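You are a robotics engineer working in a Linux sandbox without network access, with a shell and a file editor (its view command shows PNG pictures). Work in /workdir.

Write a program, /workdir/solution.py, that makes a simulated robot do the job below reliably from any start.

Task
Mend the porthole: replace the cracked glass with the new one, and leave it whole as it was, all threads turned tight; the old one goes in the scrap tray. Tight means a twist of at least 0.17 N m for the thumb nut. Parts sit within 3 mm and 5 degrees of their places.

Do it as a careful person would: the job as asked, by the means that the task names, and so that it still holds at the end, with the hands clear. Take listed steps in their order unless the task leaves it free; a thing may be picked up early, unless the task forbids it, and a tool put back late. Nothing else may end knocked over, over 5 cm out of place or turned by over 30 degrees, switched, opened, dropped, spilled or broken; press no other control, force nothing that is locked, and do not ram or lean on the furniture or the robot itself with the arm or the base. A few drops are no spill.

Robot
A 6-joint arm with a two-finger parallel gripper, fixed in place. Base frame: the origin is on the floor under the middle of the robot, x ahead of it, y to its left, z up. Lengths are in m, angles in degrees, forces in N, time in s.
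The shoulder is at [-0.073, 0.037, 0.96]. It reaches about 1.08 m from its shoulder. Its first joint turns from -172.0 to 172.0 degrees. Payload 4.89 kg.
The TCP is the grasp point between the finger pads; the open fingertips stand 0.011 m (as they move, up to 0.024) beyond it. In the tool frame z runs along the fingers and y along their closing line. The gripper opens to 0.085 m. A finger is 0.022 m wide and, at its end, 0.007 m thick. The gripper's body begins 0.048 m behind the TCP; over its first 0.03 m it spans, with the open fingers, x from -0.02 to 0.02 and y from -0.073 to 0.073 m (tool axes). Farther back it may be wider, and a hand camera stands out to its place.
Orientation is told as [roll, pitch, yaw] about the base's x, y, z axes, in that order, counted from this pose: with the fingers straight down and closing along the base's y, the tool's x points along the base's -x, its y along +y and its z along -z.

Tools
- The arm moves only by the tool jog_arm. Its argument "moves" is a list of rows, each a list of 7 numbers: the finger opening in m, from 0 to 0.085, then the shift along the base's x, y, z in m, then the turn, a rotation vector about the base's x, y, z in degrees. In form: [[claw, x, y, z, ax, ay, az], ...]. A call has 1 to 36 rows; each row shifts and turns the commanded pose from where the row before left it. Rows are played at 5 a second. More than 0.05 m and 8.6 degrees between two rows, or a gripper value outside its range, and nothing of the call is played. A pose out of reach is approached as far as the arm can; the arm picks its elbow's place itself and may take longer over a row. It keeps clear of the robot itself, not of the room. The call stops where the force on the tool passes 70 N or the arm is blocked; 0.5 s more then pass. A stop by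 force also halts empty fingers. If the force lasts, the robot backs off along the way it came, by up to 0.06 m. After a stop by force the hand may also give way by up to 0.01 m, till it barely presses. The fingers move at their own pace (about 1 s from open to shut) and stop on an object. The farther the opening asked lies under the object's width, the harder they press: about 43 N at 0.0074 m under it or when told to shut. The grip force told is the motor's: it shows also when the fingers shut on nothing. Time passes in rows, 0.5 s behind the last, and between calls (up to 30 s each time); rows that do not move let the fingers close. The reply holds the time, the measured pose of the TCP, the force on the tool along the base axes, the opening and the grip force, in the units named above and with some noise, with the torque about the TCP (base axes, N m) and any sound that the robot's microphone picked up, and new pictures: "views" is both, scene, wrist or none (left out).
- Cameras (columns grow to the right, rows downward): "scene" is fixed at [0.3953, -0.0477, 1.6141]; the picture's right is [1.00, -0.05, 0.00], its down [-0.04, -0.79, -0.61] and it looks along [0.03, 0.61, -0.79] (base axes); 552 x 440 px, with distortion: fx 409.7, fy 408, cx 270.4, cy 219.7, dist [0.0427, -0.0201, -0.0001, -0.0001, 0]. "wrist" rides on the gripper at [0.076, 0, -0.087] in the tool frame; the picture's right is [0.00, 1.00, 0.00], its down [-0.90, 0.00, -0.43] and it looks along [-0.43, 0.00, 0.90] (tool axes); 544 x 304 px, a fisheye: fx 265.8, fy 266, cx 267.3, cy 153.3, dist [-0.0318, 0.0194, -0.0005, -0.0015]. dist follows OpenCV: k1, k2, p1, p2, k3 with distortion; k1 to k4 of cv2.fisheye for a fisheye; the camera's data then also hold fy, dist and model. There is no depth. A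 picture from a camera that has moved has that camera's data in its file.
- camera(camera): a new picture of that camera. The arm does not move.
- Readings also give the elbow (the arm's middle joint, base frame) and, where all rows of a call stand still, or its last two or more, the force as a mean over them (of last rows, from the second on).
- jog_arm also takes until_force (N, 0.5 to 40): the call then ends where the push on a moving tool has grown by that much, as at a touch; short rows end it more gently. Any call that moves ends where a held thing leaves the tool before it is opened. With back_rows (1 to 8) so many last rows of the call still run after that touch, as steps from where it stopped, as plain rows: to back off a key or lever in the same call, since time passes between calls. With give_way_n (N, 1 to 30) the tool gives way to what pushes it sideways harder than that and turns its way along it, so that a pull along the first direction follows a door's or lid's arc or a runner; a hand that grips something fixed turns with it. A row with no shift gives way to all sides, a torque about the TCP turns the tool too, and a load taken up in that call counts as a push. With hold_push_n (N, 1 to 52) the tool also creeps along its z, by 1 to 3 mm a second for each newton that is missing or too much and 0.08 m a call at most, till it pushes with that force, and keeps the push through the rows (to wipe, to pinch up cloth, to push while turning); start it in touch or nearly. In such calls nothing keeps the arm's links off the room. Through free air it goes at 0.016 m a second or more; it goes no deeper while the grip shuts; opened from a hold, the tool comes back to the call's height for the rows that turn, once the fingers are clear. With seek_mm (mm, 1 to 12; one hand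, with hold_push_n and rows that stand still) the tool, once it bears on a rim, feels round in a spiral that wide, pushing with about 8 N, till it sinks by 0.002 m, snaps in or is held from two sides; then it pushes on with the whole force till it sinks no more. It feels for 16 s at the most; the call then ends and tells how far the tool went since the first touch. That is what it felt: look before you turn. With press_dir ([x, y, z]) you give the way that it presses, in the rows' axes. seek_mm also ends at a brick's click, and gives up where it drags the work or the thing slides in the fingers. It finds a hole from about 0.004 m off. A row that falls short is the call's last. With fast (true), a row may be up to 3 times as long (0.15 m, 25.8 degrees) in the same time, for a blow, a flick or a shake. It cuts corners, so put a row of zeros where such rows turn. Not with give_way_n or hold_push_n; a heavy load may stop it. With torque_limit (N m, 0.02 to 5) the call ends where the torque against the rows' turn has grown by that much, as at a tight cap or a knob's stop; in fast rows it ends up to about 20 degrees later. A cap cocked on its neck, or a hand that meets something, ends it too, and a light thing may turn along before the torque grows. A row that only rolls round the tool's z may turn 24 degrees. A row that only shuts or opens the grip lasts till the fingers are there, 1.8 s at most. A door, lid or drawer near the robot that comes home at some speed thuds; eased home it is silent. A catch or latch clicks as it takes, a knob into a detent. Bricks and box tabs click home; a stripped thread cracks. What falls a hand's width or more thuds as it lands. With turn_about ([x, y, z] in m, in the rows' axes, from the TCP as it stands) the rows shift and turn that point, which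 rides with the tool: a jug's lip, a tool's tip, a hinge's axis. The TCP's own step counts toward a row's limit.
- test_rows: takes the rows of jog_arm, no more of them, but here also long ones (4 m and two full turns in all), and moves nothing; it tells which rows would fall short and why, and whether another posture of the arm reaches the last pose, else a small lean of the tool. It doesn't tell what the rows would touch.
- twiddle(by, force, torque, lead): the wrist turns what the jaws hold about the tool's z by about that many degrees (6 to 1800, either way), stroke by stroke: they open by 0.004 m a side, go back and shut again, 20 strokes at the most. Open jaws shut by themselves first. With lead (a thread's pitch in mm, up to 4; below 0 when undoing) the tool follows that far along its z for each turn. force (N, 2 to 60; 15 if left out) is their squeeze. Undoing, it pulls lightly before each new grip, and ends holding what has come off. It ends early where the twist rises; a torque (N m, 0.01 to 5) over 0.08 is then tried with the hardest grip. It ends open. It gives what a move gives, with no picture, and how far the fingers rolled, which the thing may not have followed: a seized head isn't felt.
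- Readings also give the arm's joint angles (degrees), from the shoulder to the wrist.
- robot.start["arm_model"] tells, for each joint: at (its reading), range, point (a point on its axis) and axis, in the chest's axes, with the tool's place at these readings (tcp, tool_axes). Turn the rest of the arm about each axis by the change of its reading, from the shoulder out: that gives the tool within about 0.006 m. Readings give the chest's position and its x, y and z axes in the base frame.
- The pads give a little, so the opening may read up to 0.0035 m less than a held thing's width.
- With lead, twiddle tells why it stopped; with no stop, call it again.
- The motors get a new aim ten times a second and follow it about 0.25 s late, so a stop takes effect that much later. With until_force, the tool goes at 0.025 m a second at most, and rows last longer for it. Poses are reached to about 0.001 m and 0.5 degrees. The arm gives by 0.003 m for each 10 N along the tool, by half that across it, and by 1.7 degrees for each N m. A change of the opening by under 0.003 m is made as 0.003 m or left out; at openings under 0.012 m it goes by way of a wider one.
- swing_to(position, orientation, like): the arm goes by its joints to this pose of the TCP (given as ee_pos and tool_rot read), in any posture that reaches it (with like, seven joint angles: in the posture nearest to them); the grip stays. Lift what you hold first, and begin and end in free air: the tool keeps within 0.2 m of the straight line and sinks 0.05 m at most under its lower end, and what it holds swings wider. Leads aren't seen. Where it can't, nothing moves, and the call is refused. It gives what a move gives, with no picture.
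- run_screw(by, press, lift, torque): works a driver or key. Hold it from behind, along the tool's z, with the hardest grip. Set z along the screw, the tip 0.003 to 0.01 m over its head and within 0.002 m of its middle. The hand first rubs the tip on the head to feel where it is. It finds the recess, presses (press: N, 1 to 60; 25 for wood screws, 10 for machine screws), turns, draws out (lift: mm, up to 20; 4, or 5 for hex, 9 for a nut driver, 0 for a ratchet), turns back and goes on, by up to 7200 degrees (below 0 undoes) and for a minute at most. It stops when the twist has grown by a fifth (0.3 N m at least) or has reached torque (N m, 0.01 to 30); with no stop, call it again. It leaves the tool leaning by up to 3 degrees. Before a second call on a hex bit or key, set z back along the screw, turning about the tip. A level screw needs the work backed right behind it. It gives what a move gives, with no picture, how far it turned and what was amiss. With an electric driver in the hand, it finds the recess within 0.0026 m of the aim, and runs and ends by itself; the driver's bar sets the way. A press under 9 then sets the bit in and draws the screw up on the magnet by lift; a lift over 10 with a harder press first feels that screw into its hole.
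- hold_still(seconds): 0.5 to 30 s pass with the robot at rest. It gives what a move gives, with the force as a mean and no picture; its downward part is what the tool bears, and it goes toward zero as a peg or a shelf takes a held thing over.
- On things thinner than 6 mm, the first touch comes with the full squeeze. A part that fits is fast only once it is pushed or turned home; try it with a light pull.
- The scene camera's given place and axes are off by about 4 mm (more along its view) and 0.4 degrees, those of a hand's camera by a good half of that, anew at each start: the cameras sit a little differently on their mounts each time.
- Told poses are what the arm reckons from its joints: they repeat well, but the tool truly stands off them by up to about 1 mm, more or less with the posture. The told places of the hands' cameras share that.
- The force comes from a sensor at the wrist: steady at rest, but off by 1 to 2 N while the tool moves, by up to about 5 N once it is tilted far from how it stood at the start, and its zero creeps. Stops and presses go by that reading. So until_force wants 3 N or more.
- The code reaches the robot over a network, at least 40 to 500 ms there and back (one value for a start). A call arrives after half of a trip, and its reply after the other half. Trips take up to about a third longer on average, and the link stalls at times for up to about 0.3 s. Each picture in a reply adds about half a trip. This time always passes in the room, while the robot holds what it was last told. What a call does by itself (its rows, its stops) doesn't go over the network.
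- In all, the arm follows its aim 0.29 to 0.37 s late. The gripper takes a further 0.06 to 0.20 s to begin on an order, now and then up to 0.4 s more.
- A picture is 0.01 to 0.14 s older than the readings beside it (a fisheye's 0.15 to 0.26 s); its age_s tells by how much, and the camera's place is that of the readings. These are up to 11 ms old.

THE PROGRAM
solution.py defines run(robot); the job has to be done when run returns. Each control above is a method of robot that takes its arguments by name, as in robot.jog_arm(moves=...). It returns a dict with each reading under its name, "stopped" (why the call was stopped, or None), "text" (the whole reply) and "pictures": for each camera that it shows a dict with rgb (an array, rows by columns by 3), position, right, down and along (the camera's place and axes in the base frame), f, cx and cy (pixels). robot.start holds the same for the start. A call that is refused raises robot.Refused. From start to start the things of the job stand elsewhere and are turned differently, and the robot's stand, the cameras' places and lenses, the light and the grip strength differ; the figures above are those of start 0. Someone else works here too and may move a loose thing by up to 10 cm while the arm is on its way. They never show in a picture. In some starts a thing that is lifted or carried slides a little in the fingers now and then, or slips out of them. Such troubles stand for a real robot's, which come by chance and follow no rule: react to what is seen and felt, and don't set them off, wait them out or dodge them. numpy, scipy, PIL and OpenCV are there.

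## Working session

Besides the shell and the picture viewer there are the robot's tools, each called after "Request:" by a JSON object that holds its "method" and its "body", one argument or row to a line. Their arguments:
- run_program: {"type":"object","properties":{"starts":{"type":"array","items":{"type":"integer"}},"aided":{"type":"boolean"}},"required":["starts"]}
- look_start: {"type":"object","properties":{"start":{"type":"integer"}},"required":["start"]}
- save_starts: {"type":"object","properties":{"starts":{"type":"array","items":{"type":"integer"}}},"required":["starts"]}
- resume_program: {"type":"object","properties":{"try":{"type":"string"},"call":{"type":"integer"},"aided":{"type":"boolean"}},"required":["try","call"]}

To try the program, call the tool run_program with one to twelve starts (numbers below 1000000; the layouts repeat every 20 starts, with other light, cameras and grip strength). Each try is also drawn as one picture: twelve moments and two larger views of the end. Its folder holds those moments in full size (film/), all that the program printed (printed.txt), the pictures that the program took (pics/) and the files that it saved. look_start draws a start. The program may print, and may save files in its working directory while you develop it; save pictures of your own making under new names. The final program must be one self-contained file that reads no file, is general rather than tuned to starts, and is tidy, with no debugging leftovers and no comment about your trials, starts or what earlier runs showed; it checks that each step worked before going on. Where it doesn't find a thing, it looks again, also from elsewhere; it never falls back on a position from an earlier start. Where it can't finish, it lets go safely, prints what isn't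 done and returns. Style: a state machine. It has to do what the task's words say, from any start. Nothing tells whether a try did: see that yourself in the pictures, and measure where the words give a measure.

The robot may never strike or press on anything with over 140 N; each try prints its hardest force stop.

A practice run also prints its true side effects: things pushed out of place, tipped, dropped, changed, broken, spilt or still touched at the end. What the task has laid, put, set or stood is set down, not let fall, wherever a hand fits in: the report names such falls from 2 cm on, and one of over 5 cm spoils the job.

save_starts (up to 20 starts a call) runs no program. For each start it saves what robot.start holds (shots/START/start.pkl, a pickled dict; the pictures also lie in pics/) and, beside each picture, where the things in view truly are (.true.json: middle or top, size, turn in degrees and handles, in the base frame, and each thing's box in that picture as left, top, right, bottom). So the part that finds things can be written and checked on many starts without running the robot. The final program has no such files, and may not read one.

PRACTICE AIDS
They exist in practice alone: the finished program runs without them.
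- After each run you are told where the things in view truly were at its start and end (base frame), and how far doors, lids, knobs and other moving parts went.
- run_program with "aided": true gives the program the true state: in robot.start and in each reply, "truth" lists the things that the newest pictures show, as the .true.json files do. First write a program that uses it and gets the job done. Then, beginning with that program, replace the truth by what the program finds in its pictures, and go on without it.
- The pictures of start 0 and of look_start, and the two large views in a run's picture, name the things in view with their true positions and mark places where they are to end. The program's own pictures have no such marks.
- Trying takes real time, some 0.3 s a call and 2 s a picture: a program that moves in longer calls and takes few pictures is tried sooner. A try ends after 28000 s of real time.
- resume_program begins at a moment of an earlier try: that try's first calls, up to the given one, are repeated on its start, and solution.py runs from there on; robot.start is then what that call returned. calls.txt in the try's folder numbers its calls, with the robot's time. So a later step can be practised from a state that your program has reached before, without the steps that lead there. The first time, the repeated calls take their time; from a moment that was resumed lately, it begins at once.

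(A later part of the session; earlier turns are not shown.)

```bash
cd /workdir && cat src/d_find.py
```

```text
# ---------------------------------------------------------------------------------------------
# Knowing where things are
# ---------------------------------------------------------------------------------------------
HOVER = 0.12        # height of the TCP over the table at which the fingers clear the porthole
LIKELY = 0.42       # agreement below which a find is no find
CELL = 0.004        # step of the map of the table
LOOM = 2.2          # how steeply an unknown thing is taken to rise from its outline
ALL_ROUND = (-135, -45, 45, 135)


def pulled_in(place, limit):
    """The place, brought nearer to the robot if it lies beyond that distance."""
    scale = min(1.0, limit / np.linalg.norm(place[:2]))
    return np.array([place[0] * scale, place[1] * scale, place[2]])


def depth_inside(region):
    """For each cell of the table's map, how far it lies inside a region."""
    padded = np.pad(region, 1).astype(np.uint8)
    return CELL * cv2.distanceTransform(padded, cv2.DIST_L2, 5)[1:-1, 1:-1]


def turned_like(where, model, folds):
    """Of the poses in which a thing looks the same, the one that is nearest to a model pose."""
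    if not folds:
        axis = where[:3, 2]
        return pose(where[:3, 3], bearing(axis) if abs(axis[2]) < 0.9999 else 0, tilt_of(where))
    options = [where @ pose(yaw=360 * i / folds) for i in range(folds)]
    return max(options, key=lambda option: option[:3, 0] @ model[:3, 0])


class Bench:
    """The things on the table, and the ways of finding them with the cameras."""

    def __init__(self, arm):
        self.arm = arm
        self.frame, self.tray, self.board = Frame("frame"), Tray("scrap tray"), Board("board")
        frame = self.frame
        self.old_glass = Glass("cracked glass", frame, pose((0, 0, 0.028)))
        self.new_glass = Glass("new glass", frame, self.old_glass.seat, fitted=False)
        self.gasket = Gasket("gasket", frame, pose((0, 0, 0.039)))
        self.bezel = Bezel("bezel", frame, pose((0, 0, 0.047)))
        self.guard = Guard("guard", frame, pose((0, 0, 0.056)))
        self.nuts = [Nut(name + " nut", frame, pose(polar(STUD_CIRCLE, 120 * i, 0.06)))
                     for i, name in enumerate(("first", "second", "third"))]
        self.parts = [self.old_glass, self.new_glass, self.gasket, self.bezel, self.guard, *self.nuts]
        self.spots = self.bare = self.unknown = None
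        self.surveys = 0
        self.album = []     # views of the frame with nothing astray on it, and the hand's poses

    def relief(self, *without):
        things = [self.frame, self.tray, self.board, *self.parts]
        return Relief([thing for thing in things if thing not in without])

    def place(self, thing, where):
        thing.where = where
        for part in self.parts:
            if part.fitted and part.holder is thing:
                part.where = where @ part.seat

    def travel(self, goal):
        """The poses by which the empty hand gets to a goal over the top of everything."""
        aim = self.arm.aim
        if apart(aim, goal) < 0.004 and abs(self.arm.turn_to(goal)) < 3:
            return [goal]
        ends = [raised(end, max(0.0, TABLE + HOVER - end[2, 3])) for end in (aim, goal)]
        return [*[end for end, own in zip(ends, (aim, goal)) if end[2, 3] > own[2, 3]], goal]

    def headroom(self, points):
        """How far points are above the things on the table that are no part of the job."""
        if self.unknown is None:
            return points[..., 2] - TABLE
        cells = np.round((points[..., :2] - self.spots[0, 0, :2]) / CELL).astype(int)
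        cells = np.clip(cells, 0, len(self.unknown) - 1)
        return points[..., 2] - self.unknown[cells[..., 1], cells[..., 0]]

    def view_from(self, place, yaw, pitch=0.0):
        limit = 0.92 - 0.3 * max(0.0, place[2] - 0.9) - 0.004 * pitch
        hand = pose(pulled_in(place, limit), yaw, pitch)
        hand = raised(hand, max(0.0, -self.headroom(apply(hand, hand_points(WIDE))).min()))
        return self.arm.look(*self.travel(hand))

    def views_of(self, place, height, turns):
        """Views from over a place, with the camera swung round it by each of the turns."""
        self.arm.opening = WIDE
        spot = np.r_[place[:2], max(TABLE + HOVER - 0.02, place[2] + height)]
        middle = self.arm.heading(spot)
        turns = sorted(turns, reverse=bool(self.arm.wrist < 0))
        return [self.view_from(spot, middle + turn) for turn in turns]

    def overviews(self, centre):
        """Three views from high up along the table, from a little elsewhere each time."""
        self.arm.opening = WIDE
        middle = np.r_[centre[:2], TABLE + 0.28] - polar(0.03, 137.5 * self.surveys)
        self.surveys += 1
        sides = sorted((-0.2, 0.0, 0.2), reverse=bool(self.arm.aim[1, 3] > centre[1]))
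        return [self.view_from(middle + (0, side, 0), 0, 18) for side in sides]

    def spot(self, thing, views, centre, radius):
        """The best fit of the frame, the tray or the board within a radius of a centre."""
        seeds = strewn(centre, radius, int(3000 + 150000 * radius ** 2))
        where, score = search(thing.marks, seeds, views, 2 * LEVEL)[0]
        if thing.where is not None:
            where = turned_like(where, thing.where, 4 if thing is self.frame else thing.folds)
        return where, score

    def follow(self, thing, views, least=0.0):
        """Finds the frame, the tray or the board anew in views of its place, and tells whether
        that worked. A shift of less than least is put down to the views."""
        for radius in (0.01, 0.14):
            where, score = self.spot(thing, views, thing.where[:3, 3], radius)
            if score > LIKELY:
                if apart(where, thing.where) >= least:
                    self.place(thing, where)
                return True
        return False

    def check(self, thing):
        """Looks where the frame or the tray stands now."""
        self.arm.opening = WIDE
        for _ in range(3):
            before = thing.where
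            height = HOVER if thing is self.frame else 0.17
            yaw = yaw_of(before) if thing is self.frame else self.arm.heading(before[:3, 3])
            view = self.view_from(before[:3, 3] + height * UP, yaw)
            if not self.follow(thing, [view]):
                self.survey()
            elif apart(before, thing.where) < 0.01:
                return
        raise Mishap("the %s is not to be found" % thing.name)

    def discover(self):
        """Finds the frame roughly: in the scene picture, else by looking round with the hand."""
        centre = np.array([0.5, 0.2, TABLE])
        scene = View(self.arm.robot.camera(camera="scene")["pictures"]["scene"])
        where, score = self.spot(self.frame, [scene], centre, 0.7)
        for angle in (35, 70, 0, -35, -70):
            if score > LIKELY:
                break
            place = polar(0.7, angle, TABLE + 0.3)
            where, score = self.spot(self.frame, [self.view_from(place, angle, 18)], place, 0.35)
        if score <= LIKELY:
            raise Mishap("the porthole is not to be found")
        self.place(self.frame, where)

    def calibrate(self):
        """Views the whole porthole from four sides. That tells which way it faces, and how the
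        wrist camera really sits on the hand."""
        place = self.frame.where[:3, 3]
        far = self.views_of(place, 0.2, (0,))
        if not self.follow(self.frame, far):
            raise Mishap("the porthole is not where it seemed to be")
        views = far + self.views_of(self.frame.where[:3, 3], HOVER, ALL_ROUND)
        spreads = np.r_[[0.003] * 3, [0.006] * 3, 0.003, 0.003, 0.03]

        def fitted(marks, start):
            def place(x):
                for view in views:
                    view.camera = view.hand @ nudged(self.arm.mount, x[:6])
                return nudged(start, np.r_[x[6:8], 0, 0, 0, x[8]])
            x = adjust(marks, place, views, spreads, (7, 6, 5, 4, 3, 2, 2, 1.5, 1.5))
            return place(x), nudged(self.arm.mount, x[:6])

        where = fitted(Frame.marks, self.frame.where)[0]
        holes = Frame.assembled[Frame.assembled[:, 12] == HOLE]
        where = max((where @ pose(yaw=90 * i) for i in range(4)),
                    key=lambda option: agreement(holes, option, views))
        where, mount = fitted(Frame.assembled, where)
        if min(agreement(marks, where, views) for marks in (Frame.marks, holes)) < LIKELY:
            raise Mishap("the views of the porthole do not agree")
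        self.arm.mount = mount
        self.place(self.frame, where)
        self.remember(views[1:])

    def remember(self, views):
        self.album = [(view, np.linalg.inv(self.frame.where) @ view.hand) for view in views]

    def changes(self):
        """Views that show only what is new on the frame; brass is hard to make out on brass."""
        self.arm.opening = WIDE
        return [self.arm.look(*self.travel(self.frame.where @ hand)).against(earlier)
                for earlier, hand in self.album]

    def survey(self):
        """Looks over the table for the frame, the tray, the board and the bare cloth between."""
        centre = self.frame.where[:3, 3]
        views = self.overviews(centre)
        for thing in (self.frame, self.tray, self.board):
            if thing.where is None or not self.follow(thing, views):
                where, score = self.spot(thing, views, centre, 0.45)
                if score > LIKELY:
                    self.place(thing, where)
        steps = np.arange(-0.44, 0.44, CELL)
        self.spots = np.dstack(np.meshgrid(centre[0] + steps, centre[1] + steps, TABLE))
        green = [np.nan_to_num(view.share(GREEN, self.spots)) for view in views]
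        self.bare = cv2.medianBlur((np.max(green, axis=0) > 0.5).astype(np.uint8), 3) > 0
        known = self.bare | (self.relief().height(self.spots) > TABLE + 0.001)
        self.unknown = TABLE + np.minimum(LOOM * depth_inside(~known), 0.24)
        return views

    def free_spots(self, part, room):
        """Places on the bare table with that much room round them, nearest to the part first."""
        free = self.bare & (self.relief(part).height(self.spots) < TABLE + 0.001)
        roomy = (depth_inside(free) > room) & (np.linalg.norm(self.spots[..., :2], axis=2) < 0.88)
        spots = self.spots[::2, ::2][roomy[::2, ::2]]
        return spots[np.argsort(np.linalg.norm(spots - part.where[:3, 3], axis=1))]

    def candidates(self, part, views, centre, radius):
        """Fits of a loose part within a radius of a centre, best first. It has to rest on
        something, and cannot be where something else is."""
        relief = self.relief(part)
        twins = [other.where[:3, 3] for other in self.parts if type(other) is type(part)
                 and other is not part and other.where is not None]

        def plausible(poses):
            corners, places = placed(part.corners, poses), poses[:, :3, 3]
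            possible = ((corners[..., 2].min(1) > TABLE - 0.004)
                        & (np.linalg.norm(places[:, :2] - centre[:2], axis=1) < radius + 0.01)
                        & (poses[:, 2, 2] >= np.cos(np.radians(part.steepest + 0.1)) - 1e-3)
                        & ~relief.inside(placed(part.core, poses)).any(1))
            for twin in twins:
                possible &= np.linalg.norm(places - twin, axis=1) > 0.9 * part.radius
            afloat = np.maximum(relief.clearance(corners) - part.belly - 0.004, 0)
            strange = self.headroom(places) < -0.05
            return possible * np.where(strange, 0.6, 1) / (1 + (afloat / 0.01) ** 2)

        seeds = fallen(part, centre, radius, int(min(20000 + 3e6 * radius ** 2, 90000)), relief)
        if part.where is not None:
            seeds = np.vstack([seeds, scattered(part.where[None], 500, FREE)])
        found = search(part.marks, seeds, views, FREE, plausible, 0.005 + radius / 10)
        fits = [self.levelled(part, fit, views, relief) for fit in found]
        fits = [(where, score * plausible(where[None])[0]) for where, score in fits]
        return sorted(fits, key=lambda fit: -fit[1])

    @staticmethod
    def levelled(part, fit, views, relief):
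        """The fit with the part lying flat, unless the views speak for a tilt. On even ground a
        nut cannot lean just a little."""
        where, score = fit
        middle = part.corners.mean(0)
        flat = pose(yaw=yaw_of(where)) if where[2, 2] > 0 else pose(pitch=180)
        flat[:3, 3] = apply(where, middle) - flat[:3, :3] @ middle
        flat, flat_score = refine(part.marks, flat, views, FREE * (1, 1, 1, 1e-3, 1e-3, 1))
        even = np.ptp(relief.height(apply(flat, part.corners))) < 0.002
        doubt = 0.25 if isinstance(part, Nut) and even and abs(where[2, 2]) > 0.9 else 0.05
        return (flat, flat_score) if flat_score > score - doubt else fit

    def examine(self, part, place):
        """The best fit of a part in close views of a place."""
        fit = self.candidates(part, self.views_of(place, 0.1, (-50, 50)), place, 0.035)[0]
        found = fit[0][:3, 3]
        if fit[1] > LIKELY and np.linalg.norm((found - place)[:2]) > 0.02:
            fit = self.candidates(part, self.views_of(found, 0.1, (-50, 50)), found, 0.02)[0]
        return fit

    def sightings(self, part):
        """Fits of a loose part in a widening search: where it was last, on the frame, round the
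        last place, and anywhere on the table."""
        middle, tried = self.frame.where[:3, 3], []

        def closer_looks(fits):
            for place in (where[:3, 3] for where, _ in fits):
                if all(np.linalg.norm(place - other) > 0.015 for other in tried):
                    tried.append(place)
                    yield self.examine(part, place)

        if part.where is not None:
            last = part.where[:3, 3]
            yield self.examine(part, last)
            if isinstance(part, Nut) and apart(part.where, self.frame.where) < 0.15:
                where, score = self.candidates(part, self.changes(), middle, 0.11)[0]
                yield where, score / 0.6
            views = self.views_of(last, 0.19, (-90, 0, 90))
            yield from closer_looks(self.candidates(part, views, last, 0.16)[:4])
        yield from closer_looks(self.candidates(part, self.survey(), middle, 0.42))

    def locate(self, part):
        """Searches for a loose part till it is found for sure, or takes the best likely find."""
        where, best = None, 0.0
        for fit in self.sightings(part):
            if fit[1] > best:
                where, best = fit
            if best > part.sure:
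                break
        if best < part.sure - 0.18:
            raise Mishap("the %s is not to be found" % part.name)
        part.where = turned_like(where, part.where, part.folds)

    def look_at(self, part):
        """Brings the part's place up to date. A loose nut may turn out to be on its stud."""
        if part.fitted:
            self.check(part.holder)
            return
        self.locate(part)
        if isinstance(part, Nut):
            off = np.linalg.inv(self.frame.where @ part.seat) @ part.where
            part.fitted = bool(np.linalg.norm(off[:2, 3]) < 0.003 and -0.003 < off[2, 3] < 0.012
                               and tilt_of(off) < 12)

    def lies_aside(self, part):
        """Whether the part lies flat, neither on the frame nor in the tray."""
        ground = Relief([self.frame, self.tray]).height(part.where[:3, 3])
        return not part.fitted and tilt_of(part.where) < 5 and ground < TABLE + 0.001

    def gasket_clings(self):
        """Whether the bezel, lying flat, has the gasket under it."""
        place = self.bezel.where[:3, 3]
        return place[2] - self.relief(self.bezel, self.gasket).highest(place, 0.025) > Bezel.belly / 2

    def confirm_seat(self, part):
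        """Checks by sight that a part that was just set on the frame sits in its seat."""
        views = self.views_of(self.frame.where[:3, 3], HOVER, ALL_ROUND)
        if not self.follow(self.frame, views):
            raise Mishap("the frame is not where it was")
        seat = self.frame.where @ part.seat
        where, score = refine(part.marks, seat, views, FREE)
        off = np.linalg.inv(seat) @ where
        if score < LIKELY or np.linalg.norm(off[:3, 3]) > 0.003 or tilt_of(off) > 4:
            raise Mishap("the %s does not sit right" % part.name)
        part.fitted, part.where = True, seat
        self.remember(views)
```

```bash
cd /workdir && cat src/a_vision.py
```

```text
"""Mend the porthole: strip it, scrap the cracked glass, fit the new one, rebuild and tighten it."""
import copy
import functools

import cv2
import numpy as np
from scipy.spatial.transform import Rotation

# ---------------------------------------------------------------------------------------------
# Poses are 4 x 4 matrices in the base frame. Lengths are in m and angles in degrees. The hand's
# pose is that of the TCP, with z pointing back from the fingers and the camera on its -x side.
# ---------------------------------------------------------------------------------------------
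UP = np.array([0.0, 0.0, 1.0])
RANDOM = np.random.default_rng(0)


def pose(place=(0, 0, 0), yaw=0.0, pitch=0.0, roll=0.0):
    matrix = np.eye(4)
    matrix[:3, :3] = Rotation.from_euler("xyz", [roll, pitch, yaw], degrees=True).as_matrix()
    matrix[:3, 3] = place
    return matrix


def nudged(matrix, step):
    """The pose shifted by step[:3] and turned about its own origin by the vector step[3:] (rad)."""
    result = matrix.copy()
    result[:3, 3] += step[:3]
    result[:3, :3] = Rotation.from_rotvec(step[3:]).as_matrix() @ matrix[:3, :3]
    return result


def apply(matrix, points):
    return np.asarray(points, float) @ matrix[:3, :3].T + matrix[:3, 3]


def yaw_of(matrix):
    return np.degrees(np.arctan2(matrix[1, 0] - matrix[0, 1], matrix[0, 0] + matrix[1, 1]))


def tilt_of(matrix):
    return np.degrees(np.arccos(np.clip(matrix[2, 2], -1, 1)))


def wrap(angle, period=360.0):
    return (angle + period / 2) % period - period / 2


def apart(first, second):
    """Level distance between the origins of two poses."""
    return np.linalg.norm(first[:2, 3] - second[:2, 3])


def polar(radius, angle, z=0.0):
    return np.array([radius * np.cos(np.radians(angle)), radius * np.sin(np.radians(angle)), z])


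def finger_reach(opening):
    """How far the fingertips stand beyond the TCP."""
    return np.sqrt(0.0575 ** 2 - (opening / 2 - 0.0055) ** 2) - 0.033


# ---------------------------------------------------------------------------------------------
# Pictures
# ---------------------------------------------------------------------------------------------
EDGE, HOLE, RIDGE, BRASS, GREY, RED, WOOD, GREEN = range(8)
HUES = {  # log(R / G) and log(G / B), with their spreads
    BRASS: (0.25, 0.92, 0.17, 0.30),
    GREY: (0.0, 0.06, 0.12, 0.16),
    RED: (0.90, 0.17, 0.32, 0.25),
    WOOD: (0.33, 0.32, 0.16, 0.18),
    GREEN: (-0.33, 0.24, 0.19, 0.20),
}
EDGE_LEVEL = 0.06
RIDGE_LEVEL = 0.04


def blur(image, sigma):
    return cv2.GaussianBlur(image, (0, 0), sigma)


def sample(image, pixels):
    """Interpolated values of an image at a two-dimensional array of pixel positions."""
    return cv2.remap(image, pixels.astype(np.float32), None, cv2.INTER_LINEAR)


def box(xs, ys, zs):
    return np.array([(x, y, z) for x in xs for y in ys for z in zs], float)


def finger_blocks(opening):
    """The corners of six-sided blocks that make up the fingers, in the hand's axes."""
    tip, inner = -finger_reach(opening), opening / 2
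    sections = [((0.011, inner + 0.0005, inner + 0.007, tip),
                 (0.011, inner + 0.0005, inner + 0.007, tip + 0.038)),
                ((0.008, inner + 0.004, inner + 0.007, tip + 0.012),
                 (0.010, inner + 0.004, inner + 0.017, tip + 0.034)),
                ((0.014, inner + 0.001, inner + 0.024, tip + 0.037),
                 (0.016, inner / 2 + 0.008, inner + 0.026, tip + 0.068))]
    return [np.vstack([box((-half, half), (side * near, side * far), (z,))
                       for half, near, far, z in ends]) for ends in sections for side in (1, -1)]


def told_camera(picture):
    camera = np.eye(4)
    camera[:3] = np.array([picture[key] for key in ("right", "down", "along", "position")]).T
    return camera


class View:
    """A picture with its camera, and the cues in it that shapes are matched against. The wrist
    camera is placed by the hand's pose and its mount on the hand."""

    def __init__(self, picture, hand=None, mount=None, opening=None):
        self.lens, self.hand = picture, hand
        self.camera = told_camera(picture) if hand is None else hand @ mount
        self.rgb = picture["rgb"].astype(np.float32)
        self.clear = self.unhidden(opening)
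        self.cues = self.extract_cues()
        self.blurred = {}

    @property
    def eye(self):
        return self.camera[:3, 3]

    def in_hand(self):
        """The same view, reckoned in the hand's axes."""
        view = copy.copy(self)
        view.camera = np.linalg.inv(self.hand) @ self.camera
        return view

    def against(self, earlier):
        """The same view with only those cues that an earlier view from the same place lacks."""
        now, then = (np.log(blur(view.rgb, 1) + 10) for view in (self, earlier))
        window = cv2.createHanningWindow(self.clear.shape[::-1], cv2.CV_32F) * self.clear
        shift = cv2.phaseCorrelate(blur(then[..., 0], 1), blur(now[..., 0], 1), window ** 2)[0]
        then = sample(then, np.dstack(np.indices(self.clear.shape)[::-1]) - np.clip(shift, -5, 5))
        then += np.median(now - then, axis=(0, 1))
        near = np.ones((4, 4), np.uint8)
        excess = np.maximum(now - cv2.dilate(then, near), cv2.erode(then, near) - now).max(2)
        changed = cv2.dilate(np.clip(blur(excess.clip(0), 1) / 0.05 - 0.4, 0, 1), np.ones((7, 7)))
        view = copy.copy(self)
        view.cues, view.blurred = self.cues.copy(), {}
        view.cues[:RIDGE + 1] *= changed[..., None]
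        return view

    def share(self, kind, points):
        """How much of a hue shows at the points; NaN where they are hidden."""
        pixels = self.project(points).reshape(-1, points.shape[-2], 2)
        shares = sample(self.cues[kind], pixels)[..., 0]
        return np.where(sample(self.clear, pixels) > 0.99, shares, np.nan).reshape(points.shape[:-1])

    def project(self, points):
        kind = points.dtype
        local = (points - self.eye.astype(kind)) @ self.camera[:3, :3].astype(kind)
        x, y, z = local[..., 0], local[..., 1], local[..., 2]
        k = [float(value) for value in self.lens["dist"]]
        if self.lens["model"] == "fisheye":
            radius = np.sqrt(x * x + y * y) + 1e-9
            angle = np.minimum(np.arctan2(radius, z), 1.5)
            a2 = angle * angle
            scale = angle * (1 + a2 * (k[0] + a2 * (k[1] + a2 * (k[2] + a2 * k[3])))) / radius
        else:
            z = np.maximum(z, 1e-3)
            r2 = np.minimum((x * x + y * y) / (z * z), 1.0)
            scale = (1 + r2 * (k[0] + r2 * k[1])) / z
        return np.stack([self.lens["cx"] + self.lens["f"] * scale * x,
                         self.lens["cy"] + self.lens["fy"] * scale * y], -1)

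    def unhidden(self, opening):
        """1 where the picture shows the room; 0 on the fingers, the border and the black corners."""
        clear = np.zeros(self.rgb.shape[:2], np.uint8)
        clear[3:-3, 3:-3] = 1
        if self.hand is not None:
            rows, columns = np.indices(clear.shape)
            clear[np.hypot(columns - self.lens["cx"], rows - self.lens["cy"]) > 260] = 0
            for block in finger_blocks(opening):
                corners = apply(self.hand, block)
                between = (corners[:, None] + corners[None]).reshape(-1, 3) / 2
                hull = cv2.convexHull(np.round(self.project(between)).astype(np.int32))
                cv2.fillConvexPoly(clear, hull, 0)
            clear = cv2.erode(clear, np.ones((5, 5), np.uint8))
        return clear.astype(np.float32)

    def extract_cues(self):
        """Two maps for each kind of cue: a vector for the three kinds of line, a share for hues."""
        smooth = blur(self.rgb, 0.8)
        light = blur(self.rgb.mean(2), 6) + 15
        dy, dx = np.gradient(smooth, axis=(0, 1))
        cues = np.zeros((len(HUES) + 3,) + light.shape + (2,), np.float32)

        def directed(size, first, second):
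            return np.dstack([first, second]) * (size / (np.hypot(first, second) + 1e-6))[..., None]

        cues[EDGE] = directed(np.sqrt((dx * dx + dy * dy).mean(2)) / (EDGE_LEVEL * light),
                              (dx * dx - dy * dy).sum(2), (2 * dx * dy).sum(2))
        cues[HOLE] = np.dstack([dx[..., 0], dy[..., 0]]) / (2 * EDGE_LEVEL * light[..., None])
        wy, wx = np.gradient(smooth.mean(2))
        (xy, xx), yy = np.gradient(wx), np.gradient(wy)[0]
        crest = np.maximum(np.hypot(xx - yy, 2 * xy) - xx - yy, 0) / 2
        cues[RIDGE] = directed(crest / (RIDGE_LEVEL * light), yy - xx, -2 * xy)
        level = np.log(smooth + 3)
        warm, yellow = level[..., 0] - level[..., 1], level[..., 1] - level[..., 2]
        for kind, (u, v, du, dv) in HUES.items():
            # Brass that mirrors brass has the same hue, only deeper.
            depth = np.clip(yellow / v, 1, 2) if kind == BRASS else 1
            distance = ((warm / depth - u) / du) ** 2 + ((yellow / depth - v) / dv) ** 2
            cues[kind, ..., 0] = 1 / (1 + (distance / 2) ** 2)
        return cues

    def spread(self, sigma):
        """The cues, levelled and spread over sigma pixels, as one flat table."""
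        if sigma not in self.blurred:
            maps = self.cues.copy()
            for kind in (EDGE, HOLE, RIDGE):
                size = np.linalg.norm(maps[kind], axis=2, keepdims=True)
                wide = blur(maps[kind] * size / (0.5 + size ** 2), sigma) * (1 + sigma)
                maps[kind] = wide / (0.6 + np.linalg.norm(wide, axis=2, keepdims=True))
            for kind in HUES:
                maps[kind] = blur(maps[kind], sigma * 0.6)
            self.blurred[sigma] = maps.reshape(-1, 2)
        return self.blurred[sigma]


# ---------------------------------------------------------------------------------------------
# Shapes. A shape is a table of marks: place, tangent, the normals of two faces (the mark shows
# when either is turned to the camera) and the kind of cue that is expected there.
# ---------------------------------------------------------------------------------------------
def ring(kind, radius, z, count, face=1, wall=False, centre=(0, 0, 0), span=(0, 360)):
    marks = []
    for angle in span[0] + (np.arange(count) + 0.5) * (span[1] - span[0]) / count:
        out = polar(1, angle)
        sides = [face * UP if face else out, out if wall or not face else face * UP]
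        marks.append([*(polar(radius, angle, z) + centre), *polar(face or 1, angle + 90),
                      *sides[0], *sides[1], kind])
    return np.array(marks)


def line(kind, start, end, count):
    start, end = np.array(start, float), np.array(end, float)
    way = (end - start) / np.linalg.norm(end - start)
    return np.array([[*(start + (end - start) * (i + 0.5) / count), *way, *UP, *UP, kind]
                     for i in range(count)])


def repeated(times, *tables):
    """The marks, copied evenly round the z axis."""
    marks = np.vstack(tables)
    copies = []
    for i in range(times):
        vectors = marks[:, :12].reshape(-1, 4, 3) @ pose(yaw=360 * i / times)[:3, :3].T
        copies.append(np.c_[vectors.reshape(-1, 12), marks[:, 12]])
    return np.vstack(copies)


def cast(marks, poses, view):
    """For each pose and mark: its pixel, the normal of its line there, and whether it faces us."""
    turns, places = poses[:, :3, :3], poses[:, None, :3, 3]
    marks = marks.astype(poses.dtype)
    points = marks[:, :3] @ turns.transpose(0, 2, 1) + places
    pixels = view.project(points)
    ahead = view.project(points + 0.001 * marks[:, 3:6] @ turns.transpose(0, 2, 1)) - pixels
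    normals = ahead[..., ::-1] * np.array([-1, 1], poses.dtype)
    normals /= np.sqrt((normals ** 2).sum(-1, keepdims=True)) + 1e-9
    sight = (view.eye.astype(poses.dtype) - places) @ turns - marks[:, :3]
    facing = np.maximum((sight * marks[:, 6:9]).sum(-1), (sight * marks[:, 9:12]).sum(-1))
    return pixels, normals, facing > 0.15 * np.sqrt((sight ** 2).sum(-1))


def probes(kinds, normals):
    """What the two maps of a cue are multiplied by, for lines with these normals."""
    c, s = normals[..., 0], normals[..., 1]
    first = np.where(kinds == HOLE, c, np.where(kinds > RIDGE, 1, c * c - s * s))
    return first, np.where(kinds == HOLE, s, 2 * c * s)


def rough_match(marks, poses, views, sigma):
    """How well the shape suits the blurred cues of the views, for many poses at once."""
    kinds = marks[:, 12].astype(int)
    groups = np.c_[kinds <= RIDGE, kinds > RIDGE].astype(np.float32)
    total, count = np.zeros((2, len(poses), 2), np.float32)
    for view in views:
        height, width = view.clear.shape
        for start in range(0, len(poses), 2000):
            batch = slice(start, start + 2000)
            pixels, normals, facing = cast(marks, poses[batch].astype(np.float32), view)
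            index = (np.clip(pixels[..., 1] + 0.5, 0, height - 1).astype(int) * width
                     + np.clip(pixels[..., 0] + 0.5, 0, width - 1).astype(int))
            cue = view.spread(sigma)[index + kinds * height * width]
            first, second = probes(kinds, normals)
            clear = view.clear.ravel()[index] * facing
            total[batch] += (clear * (cue[..., 0] * first + cue[..., 1] * second)) @ groups
            count[batch] += (0.4 * facing + 0.6 * clear) @ groups
    lines, hues = (total / (count + 1)).T
    return (lines + 0.15) * (hues + 0.15) if groups[:, 1].any() else lines


def trace(marks, where, view, reach):
    """Looks across each line mark for its line. Gives the marks, line points, normals, strengths."""
    marks = marks[marks[:, 12] <= RIDGE]
    pixels, normals, facing = (array[0] for array in cast(marks, where[None], view))
    shown = facing & (sample(view.clear, pixels[None])[0] > 0.99)
    marks, pixels, normals = marks[shown], pixels[shown], normals[shown]
    offsets = np.arange(-reach - 1, reach + 1.01, 0.5)
    profile = np.zeros((len(marks), len(offsets)))
    for kind in np.unique(marks[:, 12]).astype(int):
        own = marks[:, 12] == kind
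        cue = sample(view.cues[kind], pixels[own, None] + offsets[:, None] * normals[own, None])
        first, second = probes(kind, normals[own, None])
        across = np.maximum(cue[..., 0] * first + cue[..., 1] * second, 0)
        profile[own] = across ** 3 / ((cue ** 2).sum(-1) + 1e-6)
    before, middle, after = profile[:, :-4], profile[:, 2:-2], profile[:, 4:]
    crest = (middle >= profile[:, 1:-3]) & (middle >= profile[:, 3:-1])
    strength = crest * middle ** 2 / (0.3 + middle ** 2)
    rank = strength * middle ** 0.3 * np.exp(-0.5 * (offsets[2:-2] / reach) ** 2)
    best = (np.arange(len(marks)), rank.argmax(1))
    bend = np.maximum(2 * middle[best] - before[best] - after[best], 1e-6)
    shift = offsets[2:-2][best[1]] + np.clip((after[best] - before[best]) / (2 * bend), -0.6, 0.6)
    return marks, pixels + shift[:, None] * normals, normals, strength[best]


def adjust(marks, place, views, spreads, reaches=(3, 2, 2, 1.5, 1.5)):
    """Least-squares fit of a shape's lines. place(x) gives the pose for the unknowns x, which are
    expected to lie within their spreads of zero; it may also move the cameras."""
    x = np.zeros(len(spreads))
    for reach in reaches:
        found = [trace(marks, place(x * spreads), view, reach) for view in views]

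        def misses(x):
            where = place(x * spreads)
            return np.concatenate([((view.project(apply(where, own[:, :3])) - points) * normals).sum(1)
                                   for view, (own, points, normals, _) in zip(views, found)])

        miss = misses(x)
        slopes = np.array([misses(x + step) - miss for step in 0.01 * np.eye(len(x))]).T / 0.01
        strengths = np.concatenate([entry[3] for entry in found])
        step = np.zeros(len(x))
        for _ in range(4):
            weights = strengths / (1 + ((miss + slopes @ step) / (0.4 * reach)) ** 2) ** 2
            step = -np.linalg.solve(slopes.T @ (slopes * weights[:, None]) + np.eye(len(x)),
                                    slopes.T @ (miss * weights) + x)
        x += step
    return x * spreads


def hue_shares(marks, where, views):
    """For each mark of hue that shows in a view, how well its hue is borne out."""
    shares = []
    for view in views:
        facing = cast(marks, where[None], view)[2][0]
        for kind in HUES:
            points = apply(where, marks[facing & (marks[:, 12] == kind), :3])
            if len(points):
                shares.extend(view.share(kind, points))
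    return [share for share in shares if not np.isnan(share)]


def agreement(marks, where, views):
    """The share of the shape's lines that the views bear out at this pose, lessened where its
    hues are wrong or little of it shows."""
    lines = []
    for view in views:
        own, points, _, strength = trace(marks, where, view, 2)
        miss = np.linalg.norm(view.project(apply(where, own[:, :3])) - points, axis=1)
        lines.extend(strength / (1 + miss ** 4))
    enough = 0.2 * (marks[:, 12] <= RIDGE).sum() * min(len(views), 2)
    hues = hue_shares(marks, where, views) or [1.0]
    return sum(lines) / max(len(lines), enough) * min(1.0, np.mean(hues) / 0.6)


# How far a first guess may be off: shifts along, then turns about, x, y and z.
FREE = np.array([0.004, 0.004, 0.004, 0.14, 0.14, 0.14])
LEVEL = np.array([0.004, 0.004, 1e-5, 1e-4, 1e-4, 0.06])
GRIPPED = np.array([0.003, 0.0006, 0.003, 0.015, 0.10, 0.04])


def refine(marks, guess, views, freedom):
    """The pose near the guess that fits best, and its agreement."""
    where = nudged(guess, adjust(marks, lambda x: nudged(guess, x), views, freedom))
    return where, agreement(marks, where, views)


def scattered(poses, count, spreads):
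    """Each pose, followed by count - 1 random neighbours of it."""
    steps = RANDOM.normal(size=(len(poses), count, 6)) * spreads
    steps *= RANDOM.choice([0.3, 1.0], size=steps.shape)
    steps[:, 0] = 0
    result = np.repeat(poses, count, axis=0)
    steps = steps.reshape(-1, 6)
    result[:, :3, 3] += steps[:, :3]
    result[:, :3, :3] = Rotation.from_rotvec(steps[:, 3:]).as_matrix() @ result[:, :3, :3]
    return result


def leading(poses, scores, count, cell):
    """The best poses, with no two of them alike in lean and in the same cell of that size."""
    poses = poses[np.argsort(-scores)[:30 * count]]
    cells = np.round(np.c_[poses[:, :3, 3] / cell, poses[:, :3, 2] / (0.2 + 20 * cell)]).astype(int)
    return poses[np.sort(np.unique(cells, axis=0, return_index=True)[1])[:count]]


def search(marks, seeds, views, freedom, prior=lambda poses: 1.0, cell=0.005):
    """Climbs from the most promising seeds to the poses that fit best, best first. The prior
    weighs poses by how plausible they are."""
    few = marks[::1 + len(marks) // 60]
    poses, scores = seeds, rough_match(few, seeds, views, 3) * prior(seeds)
    for sigma, keep, trials, size in ((3, 120, 30, 1.2), (3, 80, 40, 1), (2, 50, 40, 0.8),
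                                      (2, 30, 50, 0.6), (1, 20, 50, 0.4), (1, 12, 60, 0.25)):
        poses = scattered(leading(poses, scores, keep, cell), trials, size * freedom)
        scores = rough_match(few if sigma == 3 else marks, poses, views, sigma) * prior(poses)
        scores = scores.reshape(-1, trials)
        poses, scores = poses[scores.argmax(1) + trials * np.arange(len(scores))], scores.max(1)
    fits = [refine(marks, guess, views, freedom) for guess in leading(poses, scores, 6, cell)]
    return sorted(fits, key=lambda fit: -fit[1])
```

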